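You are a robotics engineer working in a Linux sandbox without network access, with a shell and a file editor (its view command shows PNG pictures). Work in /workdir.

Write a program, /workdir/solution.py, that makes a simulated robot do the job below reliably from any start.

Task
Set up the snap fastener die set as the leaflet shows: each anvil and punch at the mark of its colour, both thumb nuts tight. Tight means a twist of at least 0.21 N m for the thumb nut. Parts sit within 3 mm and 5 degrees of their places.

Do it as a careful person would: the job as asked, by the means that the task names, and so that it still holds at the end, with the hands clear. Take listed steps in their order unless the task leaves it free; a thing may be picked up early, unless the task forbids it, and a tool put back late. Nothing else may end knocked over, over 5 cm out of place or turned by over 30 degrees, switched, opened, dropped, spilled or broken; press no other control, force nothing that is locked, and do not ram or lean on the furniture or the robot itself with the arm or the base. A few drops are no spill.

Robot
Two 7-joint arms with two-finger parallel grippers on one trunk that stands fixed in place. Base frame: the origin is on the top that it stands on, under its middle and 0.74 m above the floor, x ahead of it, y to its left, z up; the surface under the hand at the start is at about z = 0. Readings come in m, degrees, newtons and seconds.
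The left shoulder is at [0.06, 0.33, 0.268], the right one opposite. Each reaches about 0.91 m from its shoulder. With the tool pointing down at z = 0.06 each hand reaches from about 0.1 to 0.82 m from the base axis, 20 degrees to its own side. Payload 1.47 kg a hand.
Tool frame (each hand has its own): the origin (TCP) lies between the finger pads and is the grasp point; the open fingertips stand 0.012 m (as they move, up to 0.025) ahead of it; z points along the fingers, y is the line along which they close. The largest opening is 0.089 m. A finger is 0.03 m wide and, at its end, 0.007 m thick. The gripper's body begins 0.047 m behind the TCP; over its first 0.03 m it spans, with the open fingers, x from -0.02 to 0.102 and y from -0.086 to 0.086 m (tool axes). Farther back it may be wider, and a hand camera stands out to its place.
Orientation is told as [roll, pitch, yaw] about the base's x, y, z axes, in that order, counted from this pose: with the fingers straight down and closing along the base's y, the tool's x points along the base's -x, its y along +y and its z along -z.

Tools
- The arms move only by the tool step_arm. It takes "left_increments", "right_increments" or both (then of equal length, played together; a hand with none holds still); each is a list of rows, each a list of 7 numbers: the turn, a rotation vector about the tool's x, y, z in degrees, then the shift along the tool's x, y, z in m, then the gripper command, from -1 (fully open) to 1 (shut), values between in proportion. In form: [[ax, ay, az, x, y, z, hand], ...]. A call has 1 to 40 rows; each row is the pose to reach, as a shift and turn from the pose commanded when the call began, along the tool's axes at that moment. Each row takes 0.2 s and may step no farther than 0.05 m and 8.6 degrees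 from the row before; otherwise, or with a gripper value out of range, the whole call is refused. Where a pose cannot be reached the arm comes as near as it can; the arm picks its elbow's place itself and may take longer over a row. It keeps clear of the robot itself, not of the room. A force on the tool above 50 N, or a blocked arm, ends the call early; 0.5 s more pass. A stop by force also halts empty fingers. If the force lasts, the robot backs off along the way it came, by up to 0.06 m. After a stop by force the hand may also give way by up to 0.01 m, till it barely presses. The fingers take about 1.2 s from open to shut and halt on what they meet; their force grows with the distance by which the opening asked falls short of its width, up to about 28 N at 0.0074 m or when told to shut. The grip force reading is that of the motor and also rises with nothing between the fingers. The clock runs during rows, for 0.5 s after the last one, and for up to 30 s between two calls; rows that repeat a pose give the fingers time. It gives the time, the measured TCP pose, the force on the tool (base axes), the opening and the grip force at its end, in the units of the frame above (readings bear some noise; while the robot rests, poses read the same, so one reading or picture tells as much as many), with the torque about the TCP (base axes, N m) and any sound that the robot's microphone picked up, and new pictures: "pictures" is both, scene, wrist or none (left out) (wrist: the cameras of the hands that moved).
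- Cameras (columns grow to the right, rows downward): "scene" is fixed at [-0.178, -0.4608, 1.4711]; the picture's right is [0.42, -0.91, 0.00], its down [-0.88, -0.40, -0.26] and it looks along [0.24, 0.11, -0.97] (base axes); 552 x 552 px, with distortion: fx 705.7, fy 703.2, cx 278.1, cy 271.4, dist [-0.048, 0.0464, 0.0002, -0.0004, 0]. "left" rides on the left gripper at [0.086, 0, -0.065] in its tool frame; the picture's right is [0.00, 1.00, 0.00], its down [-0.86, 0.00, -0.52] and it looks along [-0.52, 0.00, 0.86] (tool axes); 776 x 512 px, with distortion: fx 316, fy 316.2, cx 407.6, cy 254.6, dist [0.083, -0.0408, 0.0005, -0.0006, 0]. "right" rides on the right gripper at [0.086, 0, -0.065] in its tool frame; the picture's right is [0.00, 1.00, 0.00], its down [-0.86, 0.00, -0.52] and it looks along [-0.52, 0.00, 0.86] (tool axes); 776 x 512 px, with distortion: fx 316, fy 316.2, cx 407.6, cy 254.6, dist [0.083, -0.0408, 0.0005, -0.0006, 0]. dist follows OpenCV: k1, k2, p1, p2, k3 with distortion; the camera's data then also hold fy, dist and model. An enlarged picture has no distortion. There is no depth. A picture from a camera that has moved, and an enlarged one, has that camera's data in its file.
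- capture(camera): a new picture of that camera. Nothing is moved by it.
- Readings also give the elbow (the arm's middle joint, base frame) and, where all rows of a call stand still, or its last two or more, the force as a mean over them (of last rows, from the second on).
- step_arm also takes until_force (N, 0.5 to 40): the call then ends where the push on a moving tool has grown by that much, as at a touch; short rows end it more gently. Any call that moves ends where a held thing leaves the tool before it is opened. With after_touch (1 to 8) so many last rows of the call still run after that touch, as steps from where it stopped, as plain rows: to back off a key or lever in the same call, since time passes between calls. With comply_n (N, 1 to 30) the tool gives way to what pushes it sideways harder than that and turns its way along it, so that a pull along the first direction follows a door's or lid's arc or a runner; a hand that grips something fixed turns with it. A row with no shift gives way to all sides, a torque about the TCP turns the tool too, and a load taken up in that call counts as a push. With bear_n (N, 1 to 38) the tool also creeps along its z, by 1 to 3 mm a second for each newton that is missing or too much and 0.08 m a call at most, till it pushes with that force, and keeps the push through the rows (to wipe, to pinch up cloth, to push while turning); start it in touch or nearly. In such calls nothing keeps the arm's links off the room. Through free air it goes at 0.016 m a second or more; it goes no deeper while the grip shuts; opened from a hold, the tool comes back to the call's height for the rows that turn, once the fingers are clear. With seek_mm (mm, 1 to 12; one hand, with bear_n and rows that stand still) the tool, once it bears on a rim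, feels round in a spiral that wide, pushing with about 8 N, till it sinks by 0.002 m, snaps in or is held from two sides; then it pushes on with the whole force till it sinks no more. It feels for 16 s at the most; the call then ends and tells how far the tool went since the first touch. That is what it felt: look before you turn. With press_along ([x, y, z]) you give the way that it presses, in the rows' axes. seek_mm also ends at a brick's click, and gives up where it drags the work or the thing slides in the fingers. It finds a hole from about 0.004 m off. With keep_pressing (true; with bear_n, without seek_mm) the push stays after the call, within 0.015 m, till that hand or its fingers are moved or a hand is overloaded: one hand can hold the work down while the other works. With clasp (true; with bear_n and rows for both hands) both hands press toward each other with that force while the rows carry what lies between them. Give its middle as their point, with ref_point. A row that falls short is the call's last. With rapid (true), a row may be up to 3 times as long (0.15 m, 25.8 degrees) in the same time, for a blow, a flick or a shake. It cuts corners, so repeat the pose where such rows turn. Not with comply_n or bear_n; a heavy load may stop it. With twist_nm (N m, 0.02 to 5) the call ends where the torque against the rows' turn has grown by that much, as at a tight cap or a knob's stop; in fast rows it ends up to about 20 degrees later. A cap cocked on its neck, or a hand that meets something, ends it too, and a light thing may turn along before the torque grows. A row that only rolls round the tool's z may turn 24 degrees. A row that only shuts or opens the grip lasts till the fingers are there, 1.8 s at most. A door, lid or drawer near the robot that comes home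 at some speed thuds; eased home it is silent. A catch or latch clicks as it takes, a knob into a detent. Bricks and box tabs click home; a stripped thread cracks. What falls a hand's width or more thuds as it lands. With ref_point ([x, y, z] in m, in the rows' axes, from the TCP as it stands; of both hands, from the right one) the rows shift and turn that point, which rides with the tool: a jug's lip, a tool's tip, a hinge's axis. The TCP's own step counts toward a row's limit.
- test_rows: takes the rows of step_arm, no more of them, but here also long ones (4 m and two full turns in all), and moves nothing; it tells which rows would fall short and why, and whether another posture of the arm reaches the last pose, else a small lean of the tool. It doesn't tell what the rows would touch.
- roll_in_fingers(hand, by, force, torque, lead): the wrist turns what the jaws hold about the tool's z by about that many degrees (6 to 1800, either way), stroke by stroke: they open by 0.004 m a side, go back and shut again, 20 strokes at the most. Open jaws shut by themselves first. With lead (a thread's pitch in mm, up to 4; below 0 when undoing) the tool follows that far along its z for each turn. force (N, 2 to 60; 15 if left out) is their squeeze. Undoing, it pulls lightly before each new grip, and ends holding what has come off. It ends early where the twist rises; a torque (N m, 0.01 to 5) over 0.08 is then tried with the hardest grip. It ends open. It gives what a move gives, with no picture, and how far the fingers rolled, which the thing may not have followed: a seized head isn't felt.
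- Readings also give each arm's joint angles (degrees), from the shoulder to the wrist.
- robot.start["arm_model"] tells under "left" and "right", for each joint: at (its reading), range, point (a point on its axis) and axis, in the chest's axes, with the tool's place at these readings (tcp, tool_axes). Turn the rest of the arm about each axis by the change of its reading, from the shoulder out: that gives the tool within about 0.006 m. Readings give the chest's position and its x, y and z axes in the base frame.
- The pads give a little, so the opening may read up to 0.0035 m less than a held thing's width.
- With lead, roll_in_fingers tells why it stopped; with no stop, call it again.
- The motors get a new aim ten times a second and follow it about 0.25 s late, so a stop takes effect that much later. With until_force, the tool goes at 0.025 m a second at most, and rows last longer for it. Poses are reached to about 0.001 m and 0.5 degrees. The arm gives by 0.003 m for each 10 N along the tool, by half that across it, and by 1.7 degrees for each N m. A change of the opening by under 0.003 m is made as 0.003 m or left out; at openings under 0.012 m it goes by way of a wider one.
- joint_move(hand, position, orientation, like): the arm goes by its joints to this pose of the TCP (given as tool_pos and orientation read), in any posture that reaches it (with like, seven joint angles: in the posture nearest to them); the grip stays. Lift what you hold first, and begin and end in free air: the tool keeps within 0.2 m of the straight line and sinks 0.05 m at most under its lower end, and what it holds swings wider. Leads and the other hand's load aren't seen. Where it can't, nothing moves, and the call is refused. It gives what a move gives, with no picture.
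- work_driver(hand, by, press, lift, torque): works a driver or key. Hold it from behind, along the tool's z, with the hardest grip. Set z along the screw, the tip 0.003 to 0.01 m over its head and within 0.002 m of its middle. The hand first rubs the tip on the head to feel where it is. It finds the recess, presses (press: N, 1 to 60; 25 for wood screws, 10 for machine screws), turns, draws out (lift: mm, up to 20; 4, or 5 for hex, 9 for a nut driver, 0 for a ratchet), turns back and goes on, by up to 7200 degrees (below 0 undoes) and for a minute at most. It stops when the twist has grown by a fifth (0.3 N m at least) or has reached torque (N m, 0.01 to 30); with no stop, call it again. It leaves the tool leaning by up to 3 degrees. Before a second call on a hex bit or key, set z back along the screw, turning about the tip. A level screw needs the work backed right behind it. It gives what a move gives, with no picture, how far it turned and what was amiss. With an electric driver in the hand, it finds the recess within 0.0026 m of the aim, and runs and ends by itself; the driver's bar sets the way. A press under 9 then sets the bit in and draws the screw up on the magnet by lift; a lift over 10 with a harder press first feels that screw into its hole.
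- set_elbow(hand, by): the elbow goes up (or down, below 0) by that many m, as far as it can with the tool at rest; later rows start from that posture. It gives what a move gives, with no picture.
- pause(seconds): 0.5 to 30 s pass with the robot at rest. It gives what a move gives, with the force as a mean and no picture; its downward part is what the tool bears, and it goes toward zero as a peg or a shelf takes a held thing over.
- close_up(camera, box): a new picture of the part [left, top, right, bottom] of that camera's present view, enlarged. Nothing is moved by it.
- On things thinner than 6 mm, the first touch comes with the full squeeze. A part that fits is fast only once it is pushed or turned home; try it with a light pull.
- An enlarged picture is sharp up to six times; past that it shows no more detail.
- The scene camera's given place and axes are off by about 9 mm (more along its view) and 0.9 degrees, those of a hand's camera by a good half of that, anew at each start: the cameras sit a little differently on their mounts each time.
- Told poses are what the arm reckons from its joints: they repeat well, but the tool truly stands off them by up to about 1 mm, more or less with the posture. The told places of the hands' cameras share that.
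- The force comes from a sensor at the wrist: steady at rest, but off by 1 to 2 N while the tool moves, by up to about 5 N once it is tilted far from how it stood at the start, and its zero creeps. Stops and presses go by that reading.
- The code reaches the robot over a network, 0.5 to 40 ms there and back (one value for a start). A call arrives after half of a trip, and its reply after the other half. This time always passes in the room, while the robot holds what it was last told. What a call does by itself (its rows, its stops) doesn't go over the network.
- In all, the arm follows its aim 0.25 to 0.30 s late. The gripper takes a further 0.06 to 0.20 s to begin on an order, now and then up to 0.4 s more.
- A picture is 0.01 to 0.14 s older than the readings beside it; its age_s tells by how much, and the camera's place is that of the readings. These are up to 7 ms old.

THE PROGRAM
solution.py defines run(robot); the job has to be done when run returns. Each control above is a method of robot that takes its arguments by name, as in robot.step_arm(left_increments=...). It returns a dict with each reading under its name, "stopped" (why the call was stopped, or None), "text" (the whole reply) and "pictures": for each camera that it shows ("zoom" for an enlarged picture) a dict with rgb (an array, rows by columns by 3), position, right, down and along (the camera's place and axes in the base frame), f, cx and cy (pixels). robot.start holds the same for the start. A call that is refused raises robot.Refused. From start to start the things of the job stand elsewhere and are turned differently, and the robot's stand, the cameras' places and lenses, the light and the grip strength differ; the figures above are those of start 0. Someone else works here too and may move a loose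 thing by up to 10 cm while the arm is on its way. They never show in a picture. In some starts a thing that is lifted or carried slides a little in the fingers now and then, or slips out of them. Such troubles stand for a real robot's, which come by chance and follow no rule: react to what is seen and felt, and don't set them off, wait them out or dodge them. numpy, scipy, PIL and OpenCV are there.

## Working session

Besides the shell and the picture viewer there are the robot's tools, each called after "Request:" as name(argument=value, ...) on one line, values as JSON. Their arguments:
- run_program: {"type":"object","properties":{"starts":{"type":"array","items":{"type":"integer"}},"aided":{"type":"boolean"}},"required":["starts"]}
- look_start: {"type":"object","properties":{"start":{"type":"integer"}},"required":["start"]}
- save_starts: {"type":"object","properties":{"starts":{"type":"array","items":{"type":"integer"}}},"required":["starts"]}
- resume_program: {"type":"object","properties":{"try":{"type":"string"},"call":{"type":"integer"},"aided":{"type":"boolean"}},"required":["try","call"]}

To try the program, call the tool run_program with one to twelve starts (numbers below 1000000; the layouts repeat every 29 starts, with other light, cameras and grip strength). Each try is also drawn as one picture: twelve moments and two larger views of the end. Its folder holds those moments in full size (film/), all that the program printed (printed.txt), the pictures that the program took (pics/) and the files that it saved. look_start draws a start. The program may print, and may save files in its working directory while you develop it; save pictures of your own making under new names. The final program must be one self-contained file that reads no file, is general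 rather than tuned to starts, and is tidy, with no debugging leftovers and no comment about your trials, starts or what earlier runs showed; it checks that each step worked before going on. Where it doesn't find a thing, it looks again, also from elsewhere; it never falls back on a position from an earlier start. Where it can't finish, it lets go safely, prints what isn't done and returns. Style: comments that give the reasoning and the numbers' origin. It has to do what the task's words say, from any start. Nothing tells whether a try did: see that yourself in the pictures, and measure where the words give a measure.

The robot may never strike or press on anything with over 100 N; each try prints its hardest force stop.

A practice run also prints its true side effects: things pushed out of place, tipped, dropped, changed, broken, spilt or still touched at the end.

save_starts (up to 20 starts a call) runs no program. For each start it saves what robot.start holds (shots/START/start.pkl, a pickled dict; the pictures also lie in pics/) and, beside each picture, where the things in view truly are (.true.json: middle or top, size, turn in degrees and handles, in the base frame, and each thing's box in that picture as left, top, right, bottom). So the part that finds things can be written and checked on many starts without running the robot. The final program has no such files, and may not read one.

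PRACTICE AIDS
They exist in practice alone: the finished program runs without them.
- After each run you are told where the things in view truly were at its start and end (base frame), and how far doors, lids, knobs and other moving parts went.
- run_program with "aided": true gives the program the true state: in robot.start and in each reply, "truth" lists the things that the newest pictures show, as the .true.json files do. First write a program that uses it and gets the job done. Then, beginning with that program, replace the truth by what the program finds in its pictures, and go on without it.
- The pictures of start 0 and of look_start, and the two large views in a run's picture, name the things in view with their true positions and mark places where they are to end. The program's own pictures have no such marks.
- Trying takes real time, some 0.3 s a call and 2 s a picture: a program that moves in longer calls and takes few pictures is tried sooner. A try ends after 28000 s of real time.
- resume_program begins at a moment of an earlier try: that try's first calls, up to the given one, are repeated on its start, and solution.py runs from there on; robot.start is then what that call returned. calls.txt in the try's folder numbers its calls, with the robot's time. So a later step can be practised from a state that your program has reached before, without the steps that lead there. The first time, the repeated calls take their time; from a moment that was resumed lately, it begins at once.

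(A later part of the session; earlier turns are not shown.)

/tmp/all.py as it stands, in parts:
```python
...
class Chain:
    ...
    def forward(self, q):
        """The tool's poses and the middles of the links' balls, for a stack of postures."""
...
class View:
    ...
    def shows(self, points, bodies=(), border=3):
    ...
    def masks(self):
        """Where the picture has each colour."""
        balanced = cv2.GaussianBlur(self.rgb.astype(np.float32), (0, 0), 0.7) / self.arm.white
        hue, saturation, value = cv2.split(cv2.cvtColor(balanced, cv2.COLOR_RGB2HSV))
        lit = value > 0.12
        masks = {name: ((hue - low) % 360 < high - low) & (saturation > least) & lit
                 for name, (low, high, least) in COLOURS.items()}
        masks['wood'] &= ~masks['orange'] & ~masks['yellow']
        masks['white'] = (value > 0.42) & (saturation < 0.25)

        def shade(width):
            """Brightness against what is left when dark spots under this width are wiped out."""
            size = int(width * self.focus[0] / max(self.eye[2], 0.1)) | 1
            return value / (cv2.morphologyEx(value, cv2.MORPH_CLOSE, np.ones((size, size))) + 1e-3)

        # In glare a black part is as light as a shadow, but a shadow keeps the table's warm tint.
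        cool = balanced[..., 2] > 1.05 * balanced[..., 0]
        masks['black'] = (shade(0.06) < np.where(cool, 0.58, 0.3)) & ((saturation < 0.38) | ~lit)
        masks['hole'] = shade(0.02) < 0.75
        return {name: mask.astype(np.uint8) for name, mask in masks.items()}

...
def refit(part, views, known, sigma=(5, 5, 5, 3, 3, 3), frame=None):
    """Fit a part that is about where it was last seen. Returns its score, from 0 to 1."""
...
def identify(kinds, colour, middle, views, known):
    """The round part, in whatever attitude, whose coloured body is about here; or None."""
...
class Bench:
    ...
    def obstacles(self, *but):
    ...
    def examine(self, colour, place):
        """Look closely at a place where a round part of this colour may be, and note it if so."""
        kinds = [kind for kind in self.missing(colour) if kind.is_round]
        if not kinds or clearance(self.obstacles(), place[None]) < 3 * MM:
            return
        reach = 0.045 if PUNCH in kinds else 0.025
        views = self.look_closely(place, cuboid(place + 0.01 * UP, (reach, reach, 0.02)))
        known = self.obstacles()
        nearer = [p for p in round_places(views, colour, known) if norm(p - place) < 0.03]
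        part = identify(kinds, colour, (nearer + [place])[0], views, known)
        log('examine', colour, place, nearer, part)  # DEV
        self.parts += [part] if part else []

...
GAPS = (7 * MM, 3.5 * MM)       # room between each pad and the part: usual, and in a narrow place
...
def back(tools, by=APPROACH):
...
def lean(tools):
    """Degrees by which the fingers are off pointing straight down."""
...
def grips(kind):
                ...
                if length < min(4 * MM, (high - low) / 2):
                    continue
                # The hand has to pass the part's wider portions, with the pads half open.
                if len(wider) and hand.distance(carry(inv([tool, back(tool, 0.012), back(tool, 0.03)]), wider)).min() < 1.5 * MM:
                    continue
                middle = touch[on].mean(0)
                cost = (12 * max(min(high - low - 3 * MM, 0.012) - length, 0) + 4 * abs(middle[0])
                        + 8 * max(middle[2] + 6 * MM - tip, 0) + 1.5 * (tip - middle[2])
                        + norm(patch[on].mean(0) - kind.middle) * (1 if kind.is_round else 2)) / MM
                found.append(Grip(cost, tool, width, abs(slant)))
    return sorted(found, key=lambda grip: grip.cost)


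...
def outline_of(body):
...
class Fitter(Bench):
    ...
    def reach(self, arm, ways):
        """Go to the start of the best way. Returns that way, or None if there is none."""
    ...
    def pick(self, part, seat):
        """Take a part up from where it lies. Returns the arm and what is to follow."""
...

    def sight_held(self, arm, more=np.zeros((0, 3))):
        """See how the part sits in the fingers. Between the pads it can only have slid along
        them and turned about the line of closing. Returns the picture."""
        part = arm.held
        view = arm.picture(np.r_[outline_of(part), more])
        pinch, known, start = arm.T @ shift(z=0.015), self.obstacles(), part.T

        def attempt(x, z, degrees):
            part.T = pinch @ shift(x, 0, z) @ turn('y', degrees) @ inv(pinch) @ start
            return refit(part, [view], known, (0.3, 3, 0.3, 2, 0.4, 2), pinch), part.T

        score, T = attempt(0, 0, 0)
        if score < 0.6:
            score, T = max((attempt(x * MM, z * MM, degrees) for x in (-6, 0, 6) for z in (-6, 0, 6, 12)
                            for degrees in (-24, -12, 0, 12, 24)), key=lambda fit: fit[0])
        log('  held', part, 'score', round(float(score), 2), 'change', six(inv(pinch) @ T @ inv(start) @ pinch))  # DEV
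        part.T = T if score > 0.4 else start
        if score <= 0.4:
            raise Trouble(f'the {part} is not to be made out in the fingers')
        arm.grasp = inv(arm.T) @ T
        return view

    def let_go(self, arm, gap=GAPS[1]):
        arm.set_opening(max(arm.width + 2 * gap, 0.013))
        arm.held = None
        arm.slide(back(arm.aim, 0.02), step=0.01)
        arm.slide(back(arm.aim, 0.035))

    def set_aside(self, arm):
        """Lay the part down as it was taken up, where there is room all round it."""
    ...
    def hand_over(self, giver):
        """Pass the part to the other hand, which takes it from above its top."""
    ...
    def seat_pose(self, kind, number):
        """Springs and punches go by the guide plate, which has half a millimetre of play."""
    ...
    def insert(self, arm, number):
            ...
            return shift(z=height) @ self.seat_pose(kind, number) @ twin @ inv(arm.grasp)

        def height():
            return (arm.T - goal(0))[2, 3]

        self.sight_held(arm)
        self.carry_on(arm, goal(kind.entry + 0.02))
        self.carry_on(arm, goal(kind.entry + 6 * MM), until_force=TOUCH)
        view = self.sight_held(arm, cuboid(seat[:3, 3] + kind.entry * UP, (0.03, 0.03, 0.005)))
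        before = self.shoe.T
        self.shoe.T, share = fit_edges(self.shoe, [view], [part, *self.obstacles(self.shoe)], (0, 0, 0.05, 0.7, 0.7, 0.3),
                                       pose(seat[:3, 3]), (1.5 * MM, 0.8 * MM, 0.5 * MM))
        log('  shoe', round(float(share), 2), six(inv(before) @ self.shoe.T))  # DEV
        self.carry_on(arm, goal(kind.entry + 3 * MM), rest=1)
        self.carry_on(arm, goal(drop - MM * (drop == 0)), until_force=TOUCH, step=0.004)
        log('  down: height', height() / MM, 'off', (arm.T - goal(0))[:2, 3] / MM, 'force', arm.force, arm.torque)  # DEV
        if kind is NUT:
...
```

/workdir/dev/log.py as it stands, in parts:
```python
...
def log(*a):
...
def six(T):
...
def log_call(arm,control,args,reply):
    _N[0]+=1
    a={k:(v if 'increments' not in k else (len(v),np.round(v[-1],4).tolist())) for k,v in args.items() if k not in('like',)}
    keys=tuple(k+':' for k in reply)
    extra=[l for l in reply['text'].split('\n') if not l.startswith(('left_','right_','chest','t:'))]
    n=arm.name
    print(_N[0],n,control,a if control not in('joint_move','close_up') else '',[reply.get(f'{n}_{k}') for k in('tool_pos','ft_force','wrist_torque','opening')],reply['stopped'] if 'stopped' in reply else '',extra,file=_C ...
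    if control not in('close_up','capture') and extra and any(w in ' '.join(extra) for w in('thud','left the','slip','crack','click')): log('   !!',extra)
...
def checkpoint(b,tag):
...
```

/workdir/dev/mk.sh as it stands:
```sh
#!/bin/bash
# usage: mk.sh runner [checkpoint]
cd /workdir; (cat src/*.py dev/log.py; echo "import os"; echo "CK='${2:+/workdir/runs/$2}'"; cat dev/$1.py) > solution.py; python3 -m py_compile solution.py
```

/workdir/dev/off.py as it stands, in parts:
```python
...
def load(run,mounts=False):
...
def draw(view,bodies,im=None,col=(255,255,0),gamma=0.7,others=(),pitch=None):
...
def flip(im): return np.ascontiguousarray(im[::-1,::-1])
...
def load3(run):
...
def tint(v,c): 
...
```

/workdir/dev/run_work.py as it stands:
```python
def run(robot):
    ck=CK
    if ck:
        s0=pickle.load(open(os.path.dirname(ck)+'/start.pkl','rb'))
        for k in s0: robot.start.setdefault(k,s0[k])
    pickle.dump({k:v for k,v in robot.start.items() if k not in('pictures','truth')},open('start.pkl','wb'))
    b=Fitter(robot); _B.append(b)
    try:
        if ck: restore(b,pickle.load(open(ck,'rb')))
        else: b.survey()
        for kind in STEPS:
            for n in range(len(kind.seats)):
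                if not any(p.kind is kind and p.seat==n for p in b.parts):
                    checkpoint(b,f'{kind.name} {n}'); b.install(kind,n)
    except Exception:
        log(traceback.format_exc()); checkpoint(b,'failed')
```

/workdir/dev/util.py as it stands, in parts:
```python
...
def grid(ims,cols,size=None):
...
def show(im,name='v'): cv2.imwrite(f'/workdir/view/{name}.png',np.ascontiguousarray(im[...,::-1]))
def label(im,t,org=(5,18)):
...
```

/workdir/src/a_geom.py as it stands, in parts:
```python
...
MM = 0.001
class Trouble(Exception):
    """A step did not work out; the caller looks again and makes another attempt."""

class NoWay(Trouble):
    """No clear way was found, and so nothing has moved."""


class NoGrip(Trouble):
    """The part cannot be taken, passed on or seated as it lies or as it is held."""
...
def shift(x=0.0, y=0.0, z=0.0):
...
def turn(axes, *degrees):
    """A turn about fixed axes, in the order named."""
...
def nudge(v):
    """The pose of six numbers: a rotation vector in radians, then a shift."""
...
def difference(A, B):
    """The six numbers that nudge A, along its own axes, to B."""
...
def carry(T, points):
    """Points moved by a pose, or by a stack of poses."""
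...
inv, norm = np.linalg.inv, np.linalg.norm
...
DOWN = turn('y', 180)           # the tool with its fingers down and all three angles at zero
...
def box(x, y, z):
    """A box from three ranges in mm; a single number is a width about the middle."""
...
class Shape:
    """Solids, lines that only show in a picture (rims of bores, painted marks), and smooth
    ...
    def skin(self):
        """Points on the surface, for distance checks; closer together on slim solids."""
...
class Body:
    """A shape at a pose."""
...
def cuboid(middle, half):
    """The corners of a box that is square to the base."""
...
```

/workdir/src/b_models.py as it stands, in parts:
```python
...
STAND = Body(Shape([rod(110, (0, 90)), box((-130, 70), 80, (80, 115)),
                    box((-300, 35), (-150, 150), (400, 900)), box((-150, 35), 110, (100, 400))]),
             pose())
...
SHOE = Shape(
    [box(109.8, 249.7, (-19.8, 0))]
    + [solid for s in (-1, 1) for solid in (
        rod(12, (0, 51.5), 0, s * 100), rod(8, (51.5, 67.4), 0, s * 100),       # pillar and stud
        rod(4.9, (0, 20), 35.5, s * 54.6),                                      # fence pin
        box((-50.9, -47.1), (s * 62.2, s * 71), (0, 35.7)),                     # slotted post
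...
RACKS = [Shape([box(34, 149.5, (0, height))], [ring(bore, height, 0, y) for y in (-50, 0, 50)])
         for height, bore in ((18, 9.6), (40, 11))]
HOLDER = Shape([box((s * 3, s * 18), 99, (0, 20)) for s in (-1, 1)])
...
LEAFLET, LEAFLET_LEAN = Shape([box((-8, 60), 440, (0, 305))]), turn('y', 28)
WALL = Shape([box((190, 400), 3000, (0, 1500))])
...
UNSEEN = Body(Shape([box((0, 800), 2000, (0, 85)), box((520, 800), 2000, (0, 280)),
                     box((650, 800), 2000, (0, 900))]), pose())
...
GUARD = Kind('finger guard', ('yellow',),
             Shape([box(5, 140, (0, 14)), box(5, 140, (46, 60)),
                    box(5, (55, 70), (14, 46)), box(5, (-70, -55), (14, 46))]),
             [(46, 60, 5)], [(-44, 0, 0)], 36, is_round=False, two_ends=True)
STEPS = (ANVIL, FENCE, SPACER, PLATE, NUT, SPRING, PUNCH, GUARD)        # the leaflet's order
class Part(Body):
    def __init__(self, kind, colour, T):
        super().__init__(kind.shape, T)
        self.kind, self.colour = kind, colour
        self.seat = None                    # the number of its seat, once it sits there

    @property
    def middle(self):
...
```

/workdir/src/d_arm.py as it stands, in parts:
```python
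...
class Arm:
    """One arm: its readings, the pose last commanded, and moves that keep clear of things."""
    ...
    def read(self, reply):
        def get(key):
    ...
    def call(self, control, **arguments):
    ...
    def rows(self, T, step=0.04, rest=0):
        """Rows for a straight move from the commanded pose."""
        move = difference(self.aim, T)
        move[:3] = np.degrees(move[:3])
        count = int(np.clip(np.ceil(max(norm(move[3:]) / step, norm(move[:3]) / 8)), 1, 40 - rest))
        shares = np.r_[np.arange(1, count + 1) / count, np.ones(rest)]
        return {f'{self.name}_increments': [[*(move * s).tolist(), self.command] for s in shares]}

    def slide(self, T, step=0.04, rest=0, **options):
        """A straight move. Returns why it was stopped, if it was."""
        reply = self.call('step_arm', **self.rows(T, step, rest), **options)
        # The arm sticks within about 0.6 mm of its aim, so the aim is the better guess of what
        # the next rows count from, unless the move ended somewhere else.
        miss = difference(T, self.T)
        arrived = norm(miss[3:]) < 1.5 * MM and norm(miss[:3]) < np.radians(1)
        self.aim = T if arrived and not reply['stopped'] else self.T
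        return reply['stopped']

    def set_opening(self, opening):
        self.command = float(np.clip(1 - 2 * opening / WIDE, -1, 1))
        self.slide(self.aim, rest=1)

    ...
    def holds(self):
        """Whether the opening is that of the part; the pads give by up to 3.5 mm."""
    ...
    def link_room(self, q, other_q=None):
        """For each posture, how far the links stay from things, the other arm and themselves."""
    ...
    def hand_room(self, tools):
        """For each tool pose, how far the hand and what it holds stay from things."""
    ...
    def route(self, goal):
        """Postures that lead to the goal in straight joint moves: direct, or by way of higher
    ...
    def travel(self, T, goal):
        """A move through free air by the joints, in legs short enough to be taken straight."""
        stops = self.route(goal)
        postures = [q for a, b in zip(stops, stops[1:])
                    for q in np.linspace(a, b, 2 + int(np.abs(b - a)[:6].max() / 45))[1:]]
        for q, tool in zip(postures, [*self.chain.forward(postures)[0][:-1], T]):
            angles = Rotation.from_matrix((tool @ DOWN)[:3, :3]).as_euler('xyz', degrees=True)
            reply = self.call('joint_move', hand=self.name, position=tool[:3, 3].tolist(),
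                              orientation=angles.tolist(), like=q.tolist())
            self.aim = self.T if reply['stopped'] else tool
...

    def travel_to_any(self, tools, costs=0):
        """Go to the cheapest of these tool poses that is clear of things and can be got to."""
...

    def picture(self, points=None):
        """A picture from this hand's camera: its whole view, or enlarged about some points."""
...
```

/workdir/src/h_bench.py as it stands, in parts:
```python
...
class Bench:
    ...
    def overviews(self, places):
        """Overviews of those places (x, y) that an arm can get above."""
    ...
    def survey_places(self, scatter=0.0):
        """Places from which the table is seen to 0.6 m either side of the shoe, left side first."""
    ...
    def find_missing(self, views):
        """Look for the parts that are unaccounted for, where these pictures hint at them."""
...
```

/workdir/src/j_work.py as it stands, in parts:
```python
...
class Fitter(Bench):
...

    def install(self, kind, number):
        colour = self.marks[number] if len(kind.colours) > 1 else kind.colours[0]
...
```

```bash
cd /workdir/runs/012_start9 && tail -32 log.txt | cut -c1-260; tail -42 replies.txt | cut -c1-330; tail -2 calls.txt
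```

```text
[ 268s c141 #52] pick green anvil left handover cost 387 slant 90 width 0.0096 gap 0.007 lean 0
[ 269s c143 #53]   hover green anvil score 0.93 moved [ 0.38 -0.27  0.16] turned [-0.12  0.77 -0.  ]
[ 276s c148 #54]   held green anvil score 0.66 change [ -0.   -24.64  -0.04  -6.16   0.19  -0.72]
[ 282s c150 #54] Traceback (most recent call last):
  File "solution.py", line 524, in call
    reply = getattr(self.robot, control)(**arguments)
           ~~~~~~~~~~~~^^
Refused: it found no way there; nothing moved

The above exception was the direct cause of the following exception:

Traceback (most recent call last):
  File "solution.py", line 1733, in run
    checkpoint(b,f'{kind.name} {n}'); b.install(kind,n)
                                      ~~~~~~~~~^^^^^^^^
  File "solution.py", line 1678, in install
    arm = self.hand_over(arm)
  File "solution.py", line 1595, in hand_over
    giver.travel(T, q)
    ~~~~~~~~~~~~^^^^^^
  File "solution.py", line 643, in travel
    reply = self.call('joint_move', hand=self.name, position=tool[:3, 3].tolist(),
  File "solution.py", line 526, in call
    raise Trouble(f'{control} was refused: {refusal}') from refusal
<run_path>.Trouble: joint_move was refused: it found no way there; nothing moved

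[ 282s c150 #54] == checkpoint 150 failed
109 right close_up  [None, None, None, None] None ['4.53 times; it has an f, cx and cy of its own']
110 right joint_move  [[0.2035, -0.3562, 0.1637], [-0.1, 0.3, 0.0], [-0.04, -0.04, 0.03], 0.0887] None []
111 right close_up  [None, None, None, None] None ['4.53 times; it has an f, cx and cy of its own']
112 right joint_move  [[0.2754, -0.4553, 0.166], [0.1, 0.3, 0.2], [-0.05, 0.0, 0.04], 0.0887] None []
113 right close_up  [None, None, None, None] None ['4.79 times; it has an f, cx and cy of its own']
114 right joint_move  [[0.1861, -0.5057, 0.1659], [0.1, 0.3, -0.1], [-0.05, 0.02, 0.01], 0.0887] None []
115 right close_up  [None, None, None, None] None ['5.00 times; it has an f, cx and cy of its own']
116 right joint_move  [[0.3441, -0.5307, 0.1642], [-0.2, 0.3, -0.3], [-0.03, -0.04, -0.02], 0.0887] None []
117 right close_up  [None, None, None, None] None ['4.60 times; it has an f, cx and cy of its own']
118 right joint_move  [[0.4125, -0.4855, 0.1799], [-0.5, 0.4, 0.0], [-0.05, -0.09, 0.01], 0.0887] None []
119 right close_up  [None, None, None, None] None ['4.33 times; it has an f, cx and cy of its own']
120 right joint_move  [[0.1609, -0.6202, 0.3299], [0.1, 0.4, 0.1], [-0.06, 0.01, 0.01], 0.0887] None []
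121 left step_arm {'left_increments': (2, [-0.0, 0.0, -0.0, -0.0, 0.0, 0.0, 0.1892])} [[0.1599, 0.62, 0.3297], [-0.1, 0.0, -0.1], [-0.02, -0.01, -0.02], 0.036] None ["left joints allow a turn about the tool's z of: [220.0, -280.0]"]
122 left joint_move  [[0.3227, 0.4184, 0.2277], [-0.4, 0.0, 0.0], [-0.02, -0.03, -0.02], 0.036] None []
123 left joint_move  [[0.2807, 0.2794, 0.0883], [-0.1, 0.2, -0.2], [-0.05, 0.0, -0.02], 0.036] None []
124 left step_arm {'left_increments': (2, [0.0, -0.0, 0.0, 0.0, -0.0, 0.0, 0.1892])} [[0.281, 0.2795, 0.0885], [-0.1, 0.2, 0.0], [-0.03, 0.01, -0.02], 0.036] None ["left joints allow a turn about the tool's z of: [300.0, -140.0]"]
125 left close_up  [None, None, None, None] None ['5.98 times; it has an f, cx and cy of its own']
126 left step_arm {'left_increments': (1, [0.0, -0.0, 0.0, 0.0003, -0.0005, 0.0149, 0.1892])} [[0.2796, 0.2779, 0.0742], [-0.3, 0.3, 0.1], [-0.05, -0.03, -0.02], 0.036] None ["left joints allow a turn about the tool's z of: [300.0, -130.0]"]
127 left step_arm {'left_increments': (2, [0.0, -0.0, 0.0, -0.0, 0.0, 0.045, 0.1892]), 'until_force': 6} [[0.2771, 0.2701, 0.0292], [0.2, 0.0, -0.5], [-0.02, 0.05, -0.03], 0.036] None ["left joints allow a turn about the tool's z of: [300.0, -110.0]"]
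128 left step_arm {'left_increments': (2, [0.0, -0.0, 0.0, -0.0, 0.0, 0.0, 1.0])} [[0.2773, 0.2701, 0.0295], [-0.2, 0.3, -0.2], [-0.06, -0.01, -0.01], 0.0216] None ["left joints allow a turn about the tool's z of: [300.0, -110.0]"]
129 left step_arm {'left_increments': (5, [0.0, -0.0, 0.0, -0.0123, -0.0, -0.0689, 1.0])} [[0.277, 0.27, 0.1], [-0.5, 0.5, -0.8], [-0.09, -0.04, -0.02], 0.0216] None ["left joints allow a turn about the tool's z of: [300.0, -140.0]"]
130 left joint_move  [[0.3909, 0.403, 0.0996], [-0.2, 0.2, -0.6], [-0.03, -0.02, -0.03], 0.0216] None []
131 left step_arm {'left_increments': (2, [0.0, 0.0, -0.0, 0.0088, 0.0001, 0.0492, 1.0])} [[0.3916, 0.4026, 0.0496], [-0.3, 0.2, -0.7], [-0.05, -0.02, -0.02], 0.0216] None ["left joints allow a turn about the tool's z of: [220.0, -130.0]"]
132 left step_arm {'left_increments': (1, [0.0, 0.0, -0.0, 0.0039, 0.0, 0.0217, 1.0]), 'until_force': 4} [[0.3914, 0.4033, 0.0294], [-0.1, 0.3, 0.2], [-0.02, -0.02, -0.01], 0.0216] stopped in row 1 (left hand): the force on the tool changed by as much as was asked; the commanded pose now lies on the row's line, as far along as t
133 left step_arm {'left_increments': (2, [0.0, -0.0, 0.0, 0.0, 0.0, 0.0, 0.1892])} [[0.3914, 0.4033, 0.0294], [-0.2, 0.2, -0.2], [-0.03, -0.01, -0.02], 0.0356] None ["left joints allow a turn about the tool's z of: [220.0, -130.0]"]
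134 left step_arm {'left_increments': (2, [0.0, -0.0, 0.0, 0.0, -0.0, -0.02, 0.1892])} [[0.3926, 0.4068, 0.0491], [-0.2, 0.2, -0.3], [-0.04, 0.0, -0.02], 0.0356] None ["left joints allow a turn about the tool's z of: [210.0, -130.0]"]
135 left step_arm {'left_increments': (1, [0.0, -0.0, 0.0, -0.0, 0.0, -0.035, 0.1892])} [[0.3943, 0.4127, 0.0837], [-0.3, 0.3, -0.6], [-0.05, -0.01, -0.02], 0.0356] None ["left joints allow a turn about the tool's z of: [220.0, -130.0]"]
136 left joint_move  [[0.3972, 0.437, 0.1805], [-0.2, 0.1, -0.2], [-0.04, -0.02, -0.02], 0.0356] None []
137 left close_up  [None, None, None, None] None ['4.76 times; it has an f, cx and cy of its own']
138 left joint_move  [[0.4197, 0.3761, 0.1803], [0.0, -0.1, -0.5], [-0.01, 0.01, -0.01], 0.0356] None []
139 left close_up  [None, None, None, None] None ['4.20 times; it has an f, cx and cy of its own']
140 left step_arm {'left_increments': (2, [-0.0, 0.0, -0.0, -0.0, 0.0, -0.0, 0.1892])} [[0.4196, 0.3762, 0.181], [0.0, -0.1, -0.4], [0.0, 0.01, -0.01], 0.0356] None ["left joints allow a turn about the tool's z of: [140.0, -270.0]"]
141 left joint_move  [[0.3822, 0.3769, 0.0902], [-0.1, -0.1, -0.2], [0.0, -0.01, -0.01], 0.0356] None []
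142 left step_arm {'left_increments': (2, [0.0, 0.0, -0.0, 0.0, 0.0, -0.0, 0.4685])} [[0.3823, 0.3769, 0.0902], [-0.1, -0.1, -0.3], [-0.01, -0.01, 0.0], 0.0236] None ["left joints allow a turn about the tool's z of: [60.0, -340.0]"]
143 left close_up  [None, None, None, None] None ['5.99 times; it has an f, cx and cy of its own']
144 left step_arm {'left_increments': (1, [0.0, 0.0, -0.0, 0.0001, -0.0004, 0.0148, 0.4685])} [[0.3835, 0.3768, 0.0756], [-0.2, 0.1, -0.1], [-0.04, -0.01, -0.01], 0.0236] None ["left joints allow a turn about the tool's z of: [60.0, -340.0]"]
145 left step_arm {'left_increments': (2, [0.0, 0.0, -0.0, 0.0, 0.0, 0.045, 0.4685]), 'until_force': 6} [[0.383, 0.3766, 0.0307], [-0.1, 0.0, -0.1], [-0.03, -0.01, -0.02], 0.0236] None ["left joints allow a turn about the tool's z of: [50.0, -290.0]"]
146 left step_arm {'left_increments': (2, [0.0, 0.0, -0.0, 0.0, 0.0, 0.0, 1.0])} [[0.3829, 0.3766, 0.0307], [0.0, -0.1, -0.1], [-0.03, -0.02, -0.01], 0.0092] None ["left joints allow a turn about the tool's z of: [50.0, -290.0]"]
147 left step_arm {'left_increments': (5, [0.0, 0.0, -0.0, 0.0004, 0.0, -0.07, 1.0])} [[0.3829, 0.3767, 0.1004], [-0.1, 0.0, -0.9], [-0.03, 0.0, -0.02], 0.0092] None ["left joints allow a turn about the tool's z of: [60.0, -340.0]"]
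148 left close_up  [None, None, None, None] None ['6.02 times; it has an f, cx and cy of its own']
149 right step_arm {'right_increments': (2, [-0.0, 0.0, 0.0, 0.0, 0.0, 0.0, 0.1892])} [[0.1596, -0.6202, 0.3297], [0.3, 0.6, 0.1], [-0.08, 0.04, 0.01], 0.036] None ["right joints allow a turn about the tool's z of: [250.0, -250.0]"]
150 left joint_move  [[0.5079, 0.3366, 0.1485], [-0.2, -0.3, -0.1], [-0.01, -0.04, 0.02], 0.0092] None []
149 267.4 s step_arm
150 269.5 s joint_move
```

```bash
cd /workdir/runs/012_start9 && grep -n "^132" replies.txt | cut -c300-900; head -n -32 log.txt | cut -c1-200 | grep -v identify | tail -28; cd ../../dev; cat >> off.py <<'E'
_SH=dict(STAND=STAND.shape,UNSEEN=UNSEEN.shape,SHOE=SHOE,LEAFLET=LEAFLET,WALL=WALL,R0=RACKS[0],R1=RACKS[1],HOLDER=HOLDER)
def bodies_of(s):
    K={k.name:k for k in STEPS}; P=[]
    for n,c,T,seat in s['parts']: P.append(Part(K[n],c,T)); P[-1].seat=seat
    return [Body(_SH[k],T) for k,T in s['fixtures']],P
def pic(V,i,after=True):
    """picture i with the model as it was at the next picture (after its fit) or before"""
    F,P=bodies_of(V[min(i+1,len(V)-1) if after else i].meta['state'])
    return label(flip(draw(V[i],F[1:2]+F[4:]+P)),i)
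class FakeRobot:
    class Refused(Exception): pass
    def __init__(s,run): s.start=pickle.load(open(f'/workdir/runs/{run}/start.pkl','rb'))
def bench(run,s):
    if isinstance(s,int): s=pickle.load(open(f'/workdir/runs/{run}/ck{s}.pkl','rb'))
    b=Fitter(FakeRobot(run)); b.fixtures,b.parts=bodies_of(s); b.marks=s['marks']; b.shoe=b.fixtures[1]
    for a,d in zip(b.arms,s['arms']):
        for k in ('mount','shoe','white','command','aim','width','grasp','T','q','opening'): setattr(a,k,d[k])
        a.held=None if d['held'] is None else b.parts[d['held']]
    return b
E
cat > t16.py <<'E'
from off import *
V=load3('012_start9')
b=bench('012_start9',150); a=b.arms[0]; p=a.held
im=draw(V[53],[Body(p.shape,V[53].tool@a.grasp)])
show(grid([pic(V,49,0),pic(V,50,1),pic(V,52,0),flip(im)],2,(620,409)))
print(a.q,a.chain.range)
E
python3 t16.py
```

```text
n the row's line, as far along as the tool got ["left joints allow a turn about the tool's z of: [220.0, -130.0]", "stopped in row 1 (left hand): the force on the tool changed by as much as was asked; the commanded pose now lies on the row's line, as far along as the tool got"]
[  16s c15 #5] left shoe [ 0.3  -0.11  0.02] misfit 0.0005031002455230492 ['green', 'blue', 'red']
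[  42s c36 #13] right shoe [ 0.3  -0.11  0.02] misfit 0.00031883192732931956 ['green', 'blue', 'red']
[  59s c46 #17]    on table wood 0.8 17
[  61s c46 #17]    on table wood 0.93 10
[  63s c46 #17]    on table yellow 0.77 3
[  79s c53 #19]    on table yellow 0.59 1
[  83s c53 #19]    on table white 0.83 25
[  92s c58 #21]    on table white 0.92 1
[  94s c58 #21]    on table white 0.87 20
[ 102s c63 #23]    on table white 0.9 1
[ 113s c67 #25] examine green [0.28 0.27 0.01] [array([0.28, 0.27, 0.01])] green anvil
[ 121s c71 #27] examine blue [0.38 0.18 0.02] [array([0.37, 0.18, 0.02])] blue punch
[ 127s c75 #29] examine green [0.34 0.16 0.06] [array([0.34, 0.16, 0.06])] green punch
[ 138s c81 #31] examine red [0.14 0.07 0.02] [array([0.14, 0.07, 0.02])] red anvil
[ 148s c85 #33] examine blue [0.31 0.05 0.02] [array([0.31, 0.05, 0.02])] blue anvil
[ 155s c89 #35] examine red [0.45 0.02 0.01] [array([0.45, 0.02, 0.02])] red punch
[ 163s c93 #37] examine black [ 0.45 -0.08  0.02] [array([ 0.45, -0.08,  0.02])] black pillar spacer
[ 172s c99 #39] examine black [ 0.18 -0.29  0.02] [array([ 0.18, -0.29,  0.02])] black pillar spacer
[ 179s c103 #41] examine orange [ 0.55 -0.34  0.01] [array([ 0.55, -0.34,  0.01])] orange urethane spring
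[ 186s c107 #43] examine orange [ 0.25 -0.38  0.01] [array([ 0.25, -0.38,  0.01])] orange urethane spring
[ 191s c111 #45] examine orange [ 0.14 -0.41  0.01] [array([ 0.14, -0.41,  0.01])] orange urethane spring
[ 198s c115 #47] examine yellow [ 0.2  -0.43  0.01] [array([ 0.2 , -0.43,  0.01])] yellow thumb nut
[ 205s c119 #49] examine yellow [ 0.38 -0.46  0.01] [array([ 0.39, -0.47,  0.  ])] None
[ 205s c119 #49] == checkpoint 119 anvil 0
[ 228s c123 #49] pick green anvil left aside cost 549 slant 80 width 0.022 gap 0.007 lean 10
[ 229s c125 #50]   hover green anvil score 0.85 moved [-0.43  0.45  0.02] turned [-0.32 -1.14 -0.  ]
[ 249s c139 #52] examine green [0.39 0.4  0.01] [array([0.39, 0.4 , 0.01])] green anvil
[ -10.4   -9.     8.1  151.2  -42.4   12.3 -118.9] [[-175.  175.]
 [-116.  118.]
 [-175.  175.]
 [  -3.  181.]
 [-175.  175.]
 [ -95.  178.]
 [-175.  175.]]
```

View /workdir/view/v.png

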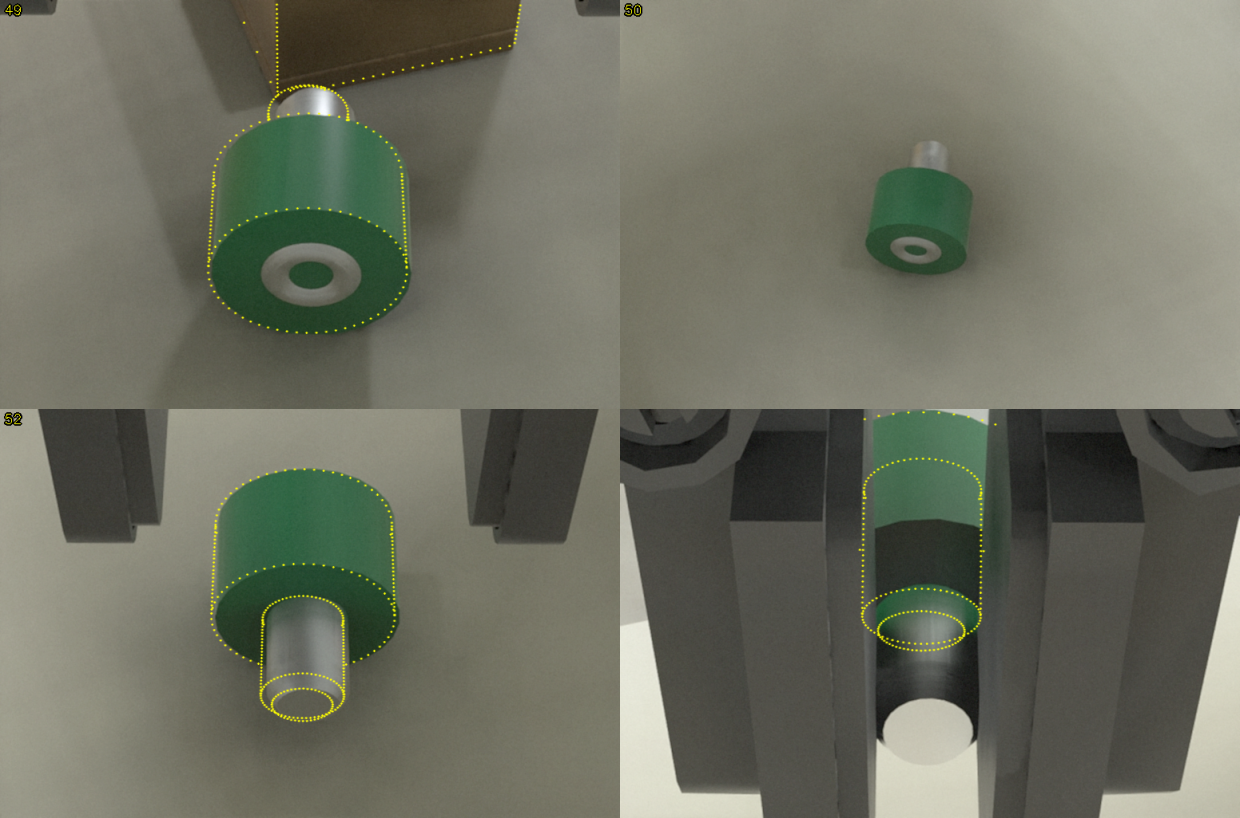

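```bash
cd /workdir/dev; grep -B1 "c119 #49. examine" ../runs/012_start9/log.txt | cut -c1-250; cat > t17.py <<'E'
from off import *
V=load3('012_start9')
show(grid([flip(tint(V[i],'yellow')) for i in(47,48)]+[pic(V,17),pic(V,18)],2,(560,370)))
b=bench('012_start9',V[53].meta['state']); a=b.arms[0]
a.grasp=pickle.load(open('../runs/012_start9/ck150.pkl','rb'))['arms'][0]['grasp']
b.sight_held=lambda *x:None; Arm.set_opening=lambda s,o:setattr(s,'opening',o)
def tr(s,T,q):
    stops=s.route(q); print(np.array(stops)); print(s.chain.forward(np.linspace(stops[-2],q,6))[0][:,:3,3], lean(T), T[:3,:3], s.link_room(q)); raise SystemExit
Arm.travel=tr
t=time.time(); b.hand_over(a)
E
python3 t17.py
```

```text
[ 205s c119 #49]    identify yellow [('thumb nut', 0.37, 102), ('thumb nut', 0.36, 107), ('thumb nut', 0.32, 62), ('thumb nut', 0.32, 100), ('thumb nut', 0.32, 64), ('thumb nut', 0.32, 48)]
[ 205s c119 #49] examine yellow [ 0.38 -0.46  0.01] [array([ 0.39, -0.47,  0.  ])] None
[[  -7.5   -15.     -1.    156.      0.4    39.2  -117.3 ]
 [  -8.33    3.26   18.19  141.   -132.91  -40.67 -118.  ]]
[[0.38 0.38 0.1 ]
 [0.46 0.38 0.13]
 [0.52 0.31 0.16]
 [0.51 0.2  0.16]
 [0.43 0.12 0.15]
 [0.32 0.12 0.13]] 29.999999999999993 [[ 0.    1.   -0.  ]
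 [ 0.87 -0.   -0.5 ]
 [-0.5   0.   -0.87]] [0.04]
```

View /workdir/view/v.png

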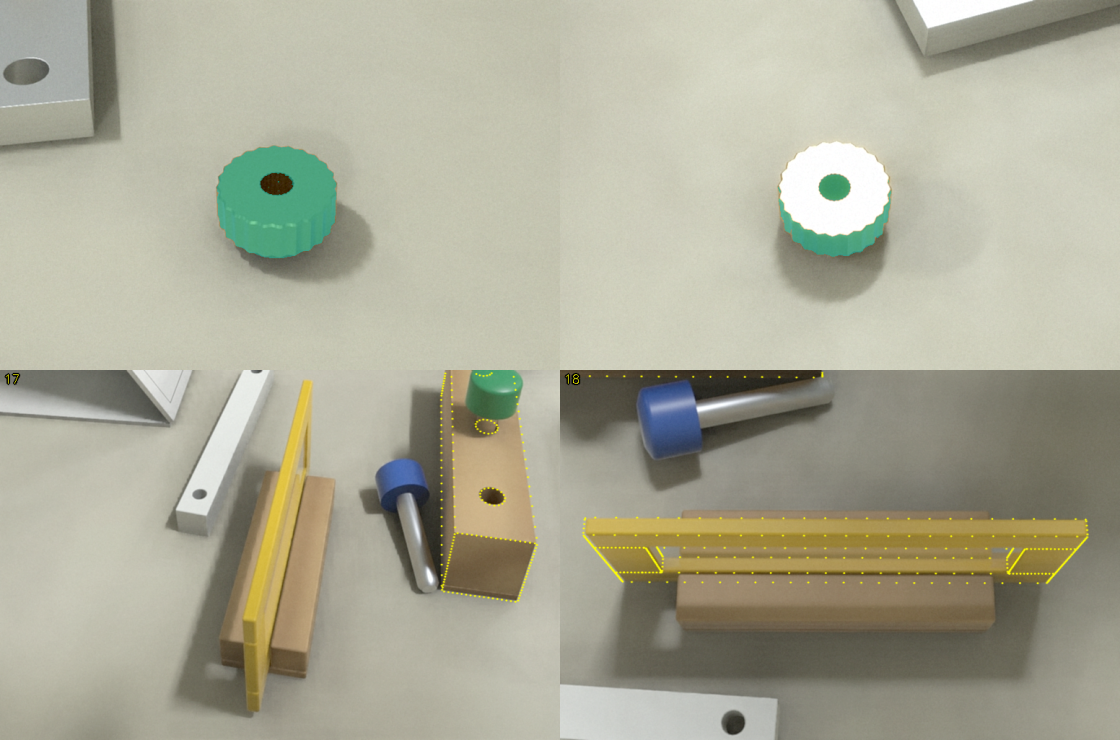

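```bash
cd /workdir && cat > dev/ed.py <<'E'
def sub(f,a,b):
    f='/workdir/src/'+[x for x in __import__('os').listdir('/workdir/src') if x.startswith(f)][0] if len(f)==1 else f
    s=open(f).read(); assert s.count(a)==1,(f,a[:60],s.count(a)); open(f,'w').write(s.replace(a,b))
def between(f,a,b,new):
    f='/workdir/src/'+[x for x in __import__('os').listdir('/workdir/src') if x.startswith(f)][0]
    s=open(f).read(); assert s.count(a)==1,(f,a,s.count(a)); i=s.index(a); j=s.index(b,i+1) if b else len(s); open(f,'w').write(s[:i]+new+s[j:])
E
cd dev && python3 - <<'E'
from ed import *
sub('/workdir/dev/log.py',"if not l.startswith(('left_','right_','chest','t:'))]","if not l.startswith(('left_','right_','chest','t:','stopped')) and 'joints allow' not in l and 'of its own' not in l]")
sub('b',"""             Shape([box(5, 140, (0, 14)), box(5, 140, (46, 60)),
                    box(5, (55, 70), (14, 46)), box(5, (-70, -55), (14, 46))]),""","""             Shape([], [box(5, 140, (0, 60)), box(5, 112, (14, 46))],
                   [box(5, 140, (0, 14)), box(5, 140, (46, 60)), box(5, (56, 70), (0, 60)),
                    box(5, (-70, -56), (0, 60))]),""")
sub('e',"""        masks['white'] =""","""        # Glare burns the flat top of a brass nut out to white.
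        _, patches = cv2.connectedComponents(np.uint8(self.rgb[..., :2].min(2) > 240))
        rim = cv2.dilate(np.uint8(masks['yellow']), np.ones((5, 5))) > 0
        masks['yellow'] |= np.isin(patches, patches[rim]) & (patches > 0)
        masks['white'] =""")
sub('h',"""        part = identify(kinds, colour, (nearer + [place])[0], views, known)
""","""        part = next(filter(None, (identify(kinds, colour, middle, views, known)
                                  for middle in [*nearer[:2], place])), None)
""")
sub('i',"""                        + norm(patch[on].mean(0) - kind.middle) * (1 if kind.is_round else 2)) / MM
""","""                        + norm(patch[on].mean(0) - kind.middle) * (1 if kind.is_round else 2)) / MM
                # Held by its shank, a part should have its head on the camera's side.
                cost += 50 * (width < kind.zones[0, 2] and carry(inv(tool), kind.middle)[0] < 0)
""")
between('d',"        for q, tool in zip(postures","    def travel_to_any",'''        tools = [*self.chain.forward(postures)[0][:-1], T]
        for q, tool in zip(postures, tools):
            angles = Rotation.from_matrix((tool @ DOWN)[:3, :3]).as_euler('xyz', degrees=True)
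            reply = self.call('joint_move', hand=self.name, position=tool[:3, 3].tolist(),
                              orientation=angles.tolist(), like=q.tolist())
            self.aim = self.T if reply['stopped'] else tool
            if self.held and not self.holds():
                raise Trouble(f'the {self.held} has slipped out')
            if reply['stopped']:
                raise Trouble(f'the {self.name} arm was stopped: {reply["stopped"]}')
            log_posture(self, q)  # DEV

''')
sub('d',"""            raise Trouble(f'{control} was refused: {refusal}') from refusal
""","""            log('   refused', control, self.name, refusal, self.q, arguments.get('like') and np.array(arguments['like']), self.T[:3, 3], arguments.get('position'))  # DEV
            raise NoWay(f'{control} was refused: {refusal}') from refusal
""")
sub('a','"""No clear way was found, and so nothing has moved."""','"""No clear way was found, and the arm stands in free air."""')
between('d',"        reply = self.call('step_arm', **self.rows","    def set_opening",'''        move = difference(self.aim, T)
        stopped = self.call('step_arm', **self.rows(T, step, rest), **options)['stopped']
        if stopped and 'until_force' in options:        # the command stays on the move's line
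            T = self.aim @ nudge(move * (difference(self.aim, self.T)[3:] @ move[3:]) / (move[3:] @ move[3:] + 1e-12))
        # The arm sticks within about 0.6 mm of its aim, so the aim is the better guess of what
        # the next rows count from, unless the move ended somewhere else.
        miss = difference(T, self.T)
        self.aim = T if norm(miss[3:]) < 1.5 * MM and norm(miss[:3]) < np.radians(1) else self.T
        return stopped

''')
between('j',"    def sight_held(","    def let_go",'''    def sight_held(self, arm, looker=None, more=np.zeros((0, 3))):
        """See how the part sits in the fingers. Between the pads it can only have slid along
        them and turned about the line of closing; the other hand's camera, though, is off by up
        to 2 mm in any direction. Returns the picture."""
        part = arm.held
        view = (looker or arm).picture(np.r_[outline_of(part), more])
        pinch, known, start = arm.T @ shift(z=0.015), self.obstacles(), part.T
        sigma = (1, 3, 1, 2, 2, 2) if looker else (0.3, 3, 0.3, 2, 0.4, 2)

        def attempt(x, z, degrees):
            part.T = pinch @ shift(x * MM, 0, z * MM) @ turn('y', degrees) @ inv(pinch) @ start
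            return refit(part, [view], known, sigma, pinch), part.T

        score, T = first = attempt(0, 0, 0)
        if score < 0.7:
            score, T = max((attempt(*guess) for guess in itertools.product(
                (-6, 0, 6), (-6, 0, 6, 12), range(-24, 25, 12))), key=lambda fit: fit[0])
            score, T = (score, T) if score > first[0] + 0.12 else first
        log('  held', part, 'score', round(float(first[0]), 2), round(float(score), 2), 'change', six(inv(pinch) @ T @ inv(start) @ pinch))  # DEV
        part.T = T if score > 0.4 else start
        if score <= 0.4:
            raise NoGrip(f'the {part} is not to be made out in the fingers')
        arm.grasp = inv(arm.T) @ T
        return view

''')
sub('j',"self.sight_held(arm, cuboid(","self.sight_held(arm, more=cuboid(")
sub('j',"""                    giver.travel(T, q)
                    self.sight_held(giver)
                    if not (way := self.reach(taker, ways)):
                        raise Trouble('the hands could not meet')
""","""                    try:
                        giver.travel(T, q)
                    except NoWay:
                        continue
                    if not (way := self.reach(taker, ways)):
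                        raise Trouble('the hands could not meet')
                    self.sight_held(giver, taker)
""")
open('/workdir/dev/log.py','a').write('''def log_posture(arm,q):
    if np.abs(arm.q-q).max()>8: log('   posture off',arm.name,arm.q,q)
''')
E
cat > t18.py <<'E'
from off import *
from dims import *
E
sed -n 1,40p dims.py | head -50
```

```text
from off import *
def fit_dims(make,d0,groups,fixed=(),sigma=(3,3,3,10,10,10),reaches=(2e-3,1.2e-3,.8e-3,.6e-3,.5e-3,.5e-3),others=()):
    """groups: list of [views,T]; joint EM on dims and poses"""
    d=dict(d0); keys=[k for k in d if k not in fixed]; nk=len(keys)
    for reach in reaches:
        Js=[];Os=[];Ss=[]
        for gi,(views,T) in enumerate(groups):
            for view in views:
                sh=make(d); scale=view.scale(T[:3,3]); eye=carry(inv(T),view.eye); pitch=max(7/scale,1.2e-3)
                loc,_=sh.outline(eye,pitch); W=carry(T,loc)
                shown=view.shows(W,[Body(sh,T),*others])&(W[:,2]>-2e-3)
                f=edges_near(view,Body(sh,T),others,reach)
                if not f: continue
                pts,px,n,off,st=f
                J=np.zeros((len(pts),nk+6*len(groups)))
                for i,k in enumerate(keys):
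                    for e in (1e-4,-1e-4):
                        l2,_=make({**d,k:d[k]+e}).outline(eye,pitch)
                        if len(l2)==len(loc) and np.abs(l2-loc).max()<1e-5:
                            J[:,i]=np.sum((view.project(carry(T,l2)[shown])-px)*n,-1)/scale/(e*1e-3); break
                for i in range(6):
                    J[:,nk+6*gi+i]=np.sum((view.project(carry(T@nudge(1e-6*np.eye(6)[i]),loc[shown]))-px)*n,-1)/scale/1e-6
                Js.append(J);Os.append(off);Ss.append(st)
        J,O,S=map(np.concatenate,(Js,Os,Ss))
        sg=np.r_[np.full(nk,2e-3),np.tile(np.r_[np.radians(sigma[:3]),np.array(sigma[3:])*1e-3],len(groups))]
        step=np.zeros(J.shape[1])
        for w in np.geomspace(0.6*reach,0.25*reach,8):
            m=O-(J@step)[:,None]; p=S*np.exp(-.5*(m/w)**2); p=p/(p.sum(1,keepdims=True)+.1)/(5*w*w)
            H=J.T@(J*p.sum(1,keepdims=True))+np.diag(sg**-2.); step=np.linalg.solve(H,J.T@np.sum(p*O,1))
        for i,k in enumerate(keys): d[k]+=step[i]*1e3
        for gi,g in enumerate(groups): g[1]=g[1]@nudge(step[nk+6*gi:nk+6*gi+6])
    sd=np.sqrt(np.diag(np.linalg.inv(H)))[:nk]*1e3
    print(' '.join(f'{k}={d[k]:.2f}({s:.2f})' for k,s in zip(keys,sd)))
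    return d
def handeye(views,Ts,S0,free=True):
    # Ts: body pose seen with told cameras
    hands=sorted({v.arm.name for v in views})
    def res(x):
        S=nudge(x[-6:]*([0,0,1,1,1,1 if free else 0]))@np.eye(4); S=shift(*S0)@S; r=[]
        for v,T in zip(views,Ts):
```

```bash
cd /workdir/dev && python3 - <<'E'
from ed import *
between('j',"    def install(",None,'''    def withdraw(self, arm):
        """Get a hand back into free air after something has gone wrong."""
        if arm.held and not arm.holds():
            arm.held = None
        if not arm.held and arm.command > 0.99:
            arm.set_opening(arm.width + 2 * GAPS[1])
        for _ in range(4):
            if arm.hand_room(arm.T[None])[0] > 0.02:
                break
            arm.slide(shift(z=0.03) @ arm.aim if arm.held else back(arm.aim, 0.03), until_force=20)

    def loose(self, kind, colour):
        """The parts of this kind and colour that are not seated; it searches if none is known."""
        for scatter in (0, 0.05, 0.08, 0.1):
            parts = [part for part in self.parts
                     if part.kind is kind and part.colour == colour and part.seat is None]
            if parts:
                return parts
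            self.review(self.survey_places(scatter))
        raise Stuck(f'the {colour} {kind.name} is nowhere to be seen')

    def install(self, kind, number):
        """One attempt to get a part onto this seat."""
        colour = self.marks[number] if len(kind.colours) > 1 else kind.colours[0]
        part = min(self.loose(kind, colour),
                   key=lambda part: part.refusals + norm(part.middle - self.shoe.T[:3, 3]))
        try:
            arm, route = self.pick(part, self.seat_pose(kind, number))
            if route == 'aside':
                return self.set_aside(arm)
            if route == 'handover':
                arm = self.hand_over(arm)
            self.insert(arm, number)
        except Trouble as trouble:
            print(f'{part}: {trouble}')
            log('TROUBLE', part, trouble, traceback.format_exc().split('\\n')[-4].strip())  # DEV
            checkpoint(self, 'trouble')  # DEV
            part.refusals += 1
            for arm in self.arms:
                self.withdraw(arm)
            for arm in self.arms:
                if arm.held:
                    return self.set_aside(arm)
            self.parts.remove(part)
            self.review(part.middle[:2] + np.array([(0, 0), (-0.08, 0.13), (-0.08, -0.13)]))

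    def assemble(self):
        attempts = collections.Counter()
        while due := [(kind, number) for kind in STEPS for number in range(len(kind.seats))
                      if not any(part.kind is kind and part.seat == number for part in self.parts)]:
            # Within a step the order is free, and one part may be in the way of another.
            seat = min((seat for seat in due if seat[0] is due[0][0]), key=attempts.__getitem__)
            attempts[seat] += 1
            if attempts[seat] > 4:
                raise Stuck(f'the {seat[0].name} will not go to its place')
            checkpoint(self, f'{seat[0].name} {seat[1]}')  # DEV
            self.install(*seat)
''')
sub('a','''class NoWay(''','''class Stuck(Exception):
    """The job cannot be finished."""


class NoWay(''')
sub('b',"""once it sits there
""","""once it sits there
        self.refusals = 0                   # how often handling it has gone wrong
""")
open('/workdir/src/h_bench.py','a').write('''
    def review(self, places):
        """Look the table over from these places: forget the loose parts that are no longer where
        they were, and search for all that are unaccounted for."""
        views = self.overviews(places)
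        for part in [part for part in self.parts if part.seat is None]:
            known, points = self.obstacles(part), carry(part.T, part.shape.skin[::9])
            best = sorted((view for view in views if view.shows(points, known).mean() > 0.7),
                          key=lambda view: norm(view.eye - part.middle))[:3]
            if best and (score := refit(Part(part.kind, part.colour, part.T), best, known, (1, 1, 1, 1, 1, 1))) < 0.45:
                log('  gone', part, score)  # DEV
                self.parts.remove(part)
        self.find_missing(views)
''')
sub('/workdir/dev/run_work.py','''        for kind in STEPS:
            for n in range(len(kind.seats)):
                if not any(p.kind is kind and p.seat==n for p in b.parts):
                    checkpoint(b,f'{kind.name} {n}'); b.install(kind,n)
''','''        b.assemble()
''')
E
./mk.sh run_work 012_start9/ck119.pkl
```

```text
(no output)
```

Request:
resume_program(try="012_start9", call=119, aided=true)

```text
start 9: the program ran to its end; ended at 1542 s after 641 calls; force stops 0; side effects: none; picture: runs/013_start9/film.png
truly, at the start (base frame, m): anvil middle [0.139, 0.071, 0.013], turned 12.0 degrees; punch middle [0.425, 0.019, 0.01], turned 100.0 degrees; urethane spring middle [0.252, -0.381, 0.01], turned 64.0 degrees; anvil middle [0.313, 0.052, 0.013], turned -161.0 degrees; punch middle [0.367, 0.206, 0.01], turned 16.0 degrees; urethane spring middle [0.142, -0.409, 0.01], turned 176.0 degrees; anvil middle [0.275, 0.26, 0.011], turned 161.0 degrees; punch middle [0.335, 0.16, 0.038], turned -90.0 degrees; urethane spring middle [0.547, -0.339, 0.01], turned 31.0 degrees; cloth fence middle [0.47, 0.154, 0.008], turned 87.0 degrees; guide plate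 middle [0.379, -0.288, 0.01], turned -110.0 degrees; pillar spacer middle [0.184, -0.286, 0.02], turned -126.0 degrees; pillar spacer middle [0.45, -0.08, 0.02], turned -47.0 degrees; finger guard middle [0.425, 0.24, 0.035], turned -90.0 degrees; thumb nut middle [0.2, -0.428, 0.009], turned 111.0 degrees; thumb nut middle [0.384, -0.462, 0.009], turned -146.0 degrees
truly, at the end (base frame, m): anvil middle [0.295, -0.065, 0.021], turned 11.0 degrees; punch middle [0.425, 0.019, 0.01], turned 100.0 degrees; urethane spring middle [0.296, -0.154, 0.084], turned 123.0 degrees; anvil middle [0.295, -0.11, 0.021], turned 164.0 degrees; punch middle [0.366, 0.206, 0.01], turned 15.0 degrees; urethane spring middle [0.142, -0.409, 0.01], turned 176.0 degrees; anvil middle [0.286, -0.145, 0.031], turned 44.0 degrees; punch middle [0.335, 0.16, 0.038], turned -90.0 degrees; urethane spring middle [0.547, -0.339, 0.01], turned 31.0 degrees; cloth fence middle [0.331, -0.11, 0.028], turned 90.0 degrees; guide plate middle [0.295, -0.11, 0.07], turned -90.0 degrees; pillar spacer middle [0.295, -0.21, 0.04], turned -109.0 degrees; pillar spacer middle [0.295, -0.01, 0.04], turned -10.0 degrees; finger guard middle [0.425, 0.24, 0.035], turned -90.0 degrees; thumb nut middle [0.295, -0.21, 0.083], turned 180.0 degrees; thumb nut middle [0.295, -0.01, 0.083], turned -144.0 degrees
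green anvil: the green anvil cannot be seated from this grip
black pillar spacer: the black pillar spacer has slipped out
yellow thumb nut: the yellow thumb nut has slipped out
yellow thumb nut: no place where the hands can pass the yellow thumb nut
yellow thumb nut: no place where the hands can pass the yellow thumb nut
orange urethane spring: no way to grip the orange urethane spring
orange urethane spring: no way to grip the orange urethane spring
orange urethane spring: no way to grip the orange urethane spring
orange urethane spring: no way to grip the orange urethane spring
orange urethane spring: no way to grip the orange urethane spring
orange urethane spring: no way to grip the orange urethane spring
orange urethane spring: no way to grip the orange urethane spring
orange urethane spring: no way to grip the orange urethane spring
```

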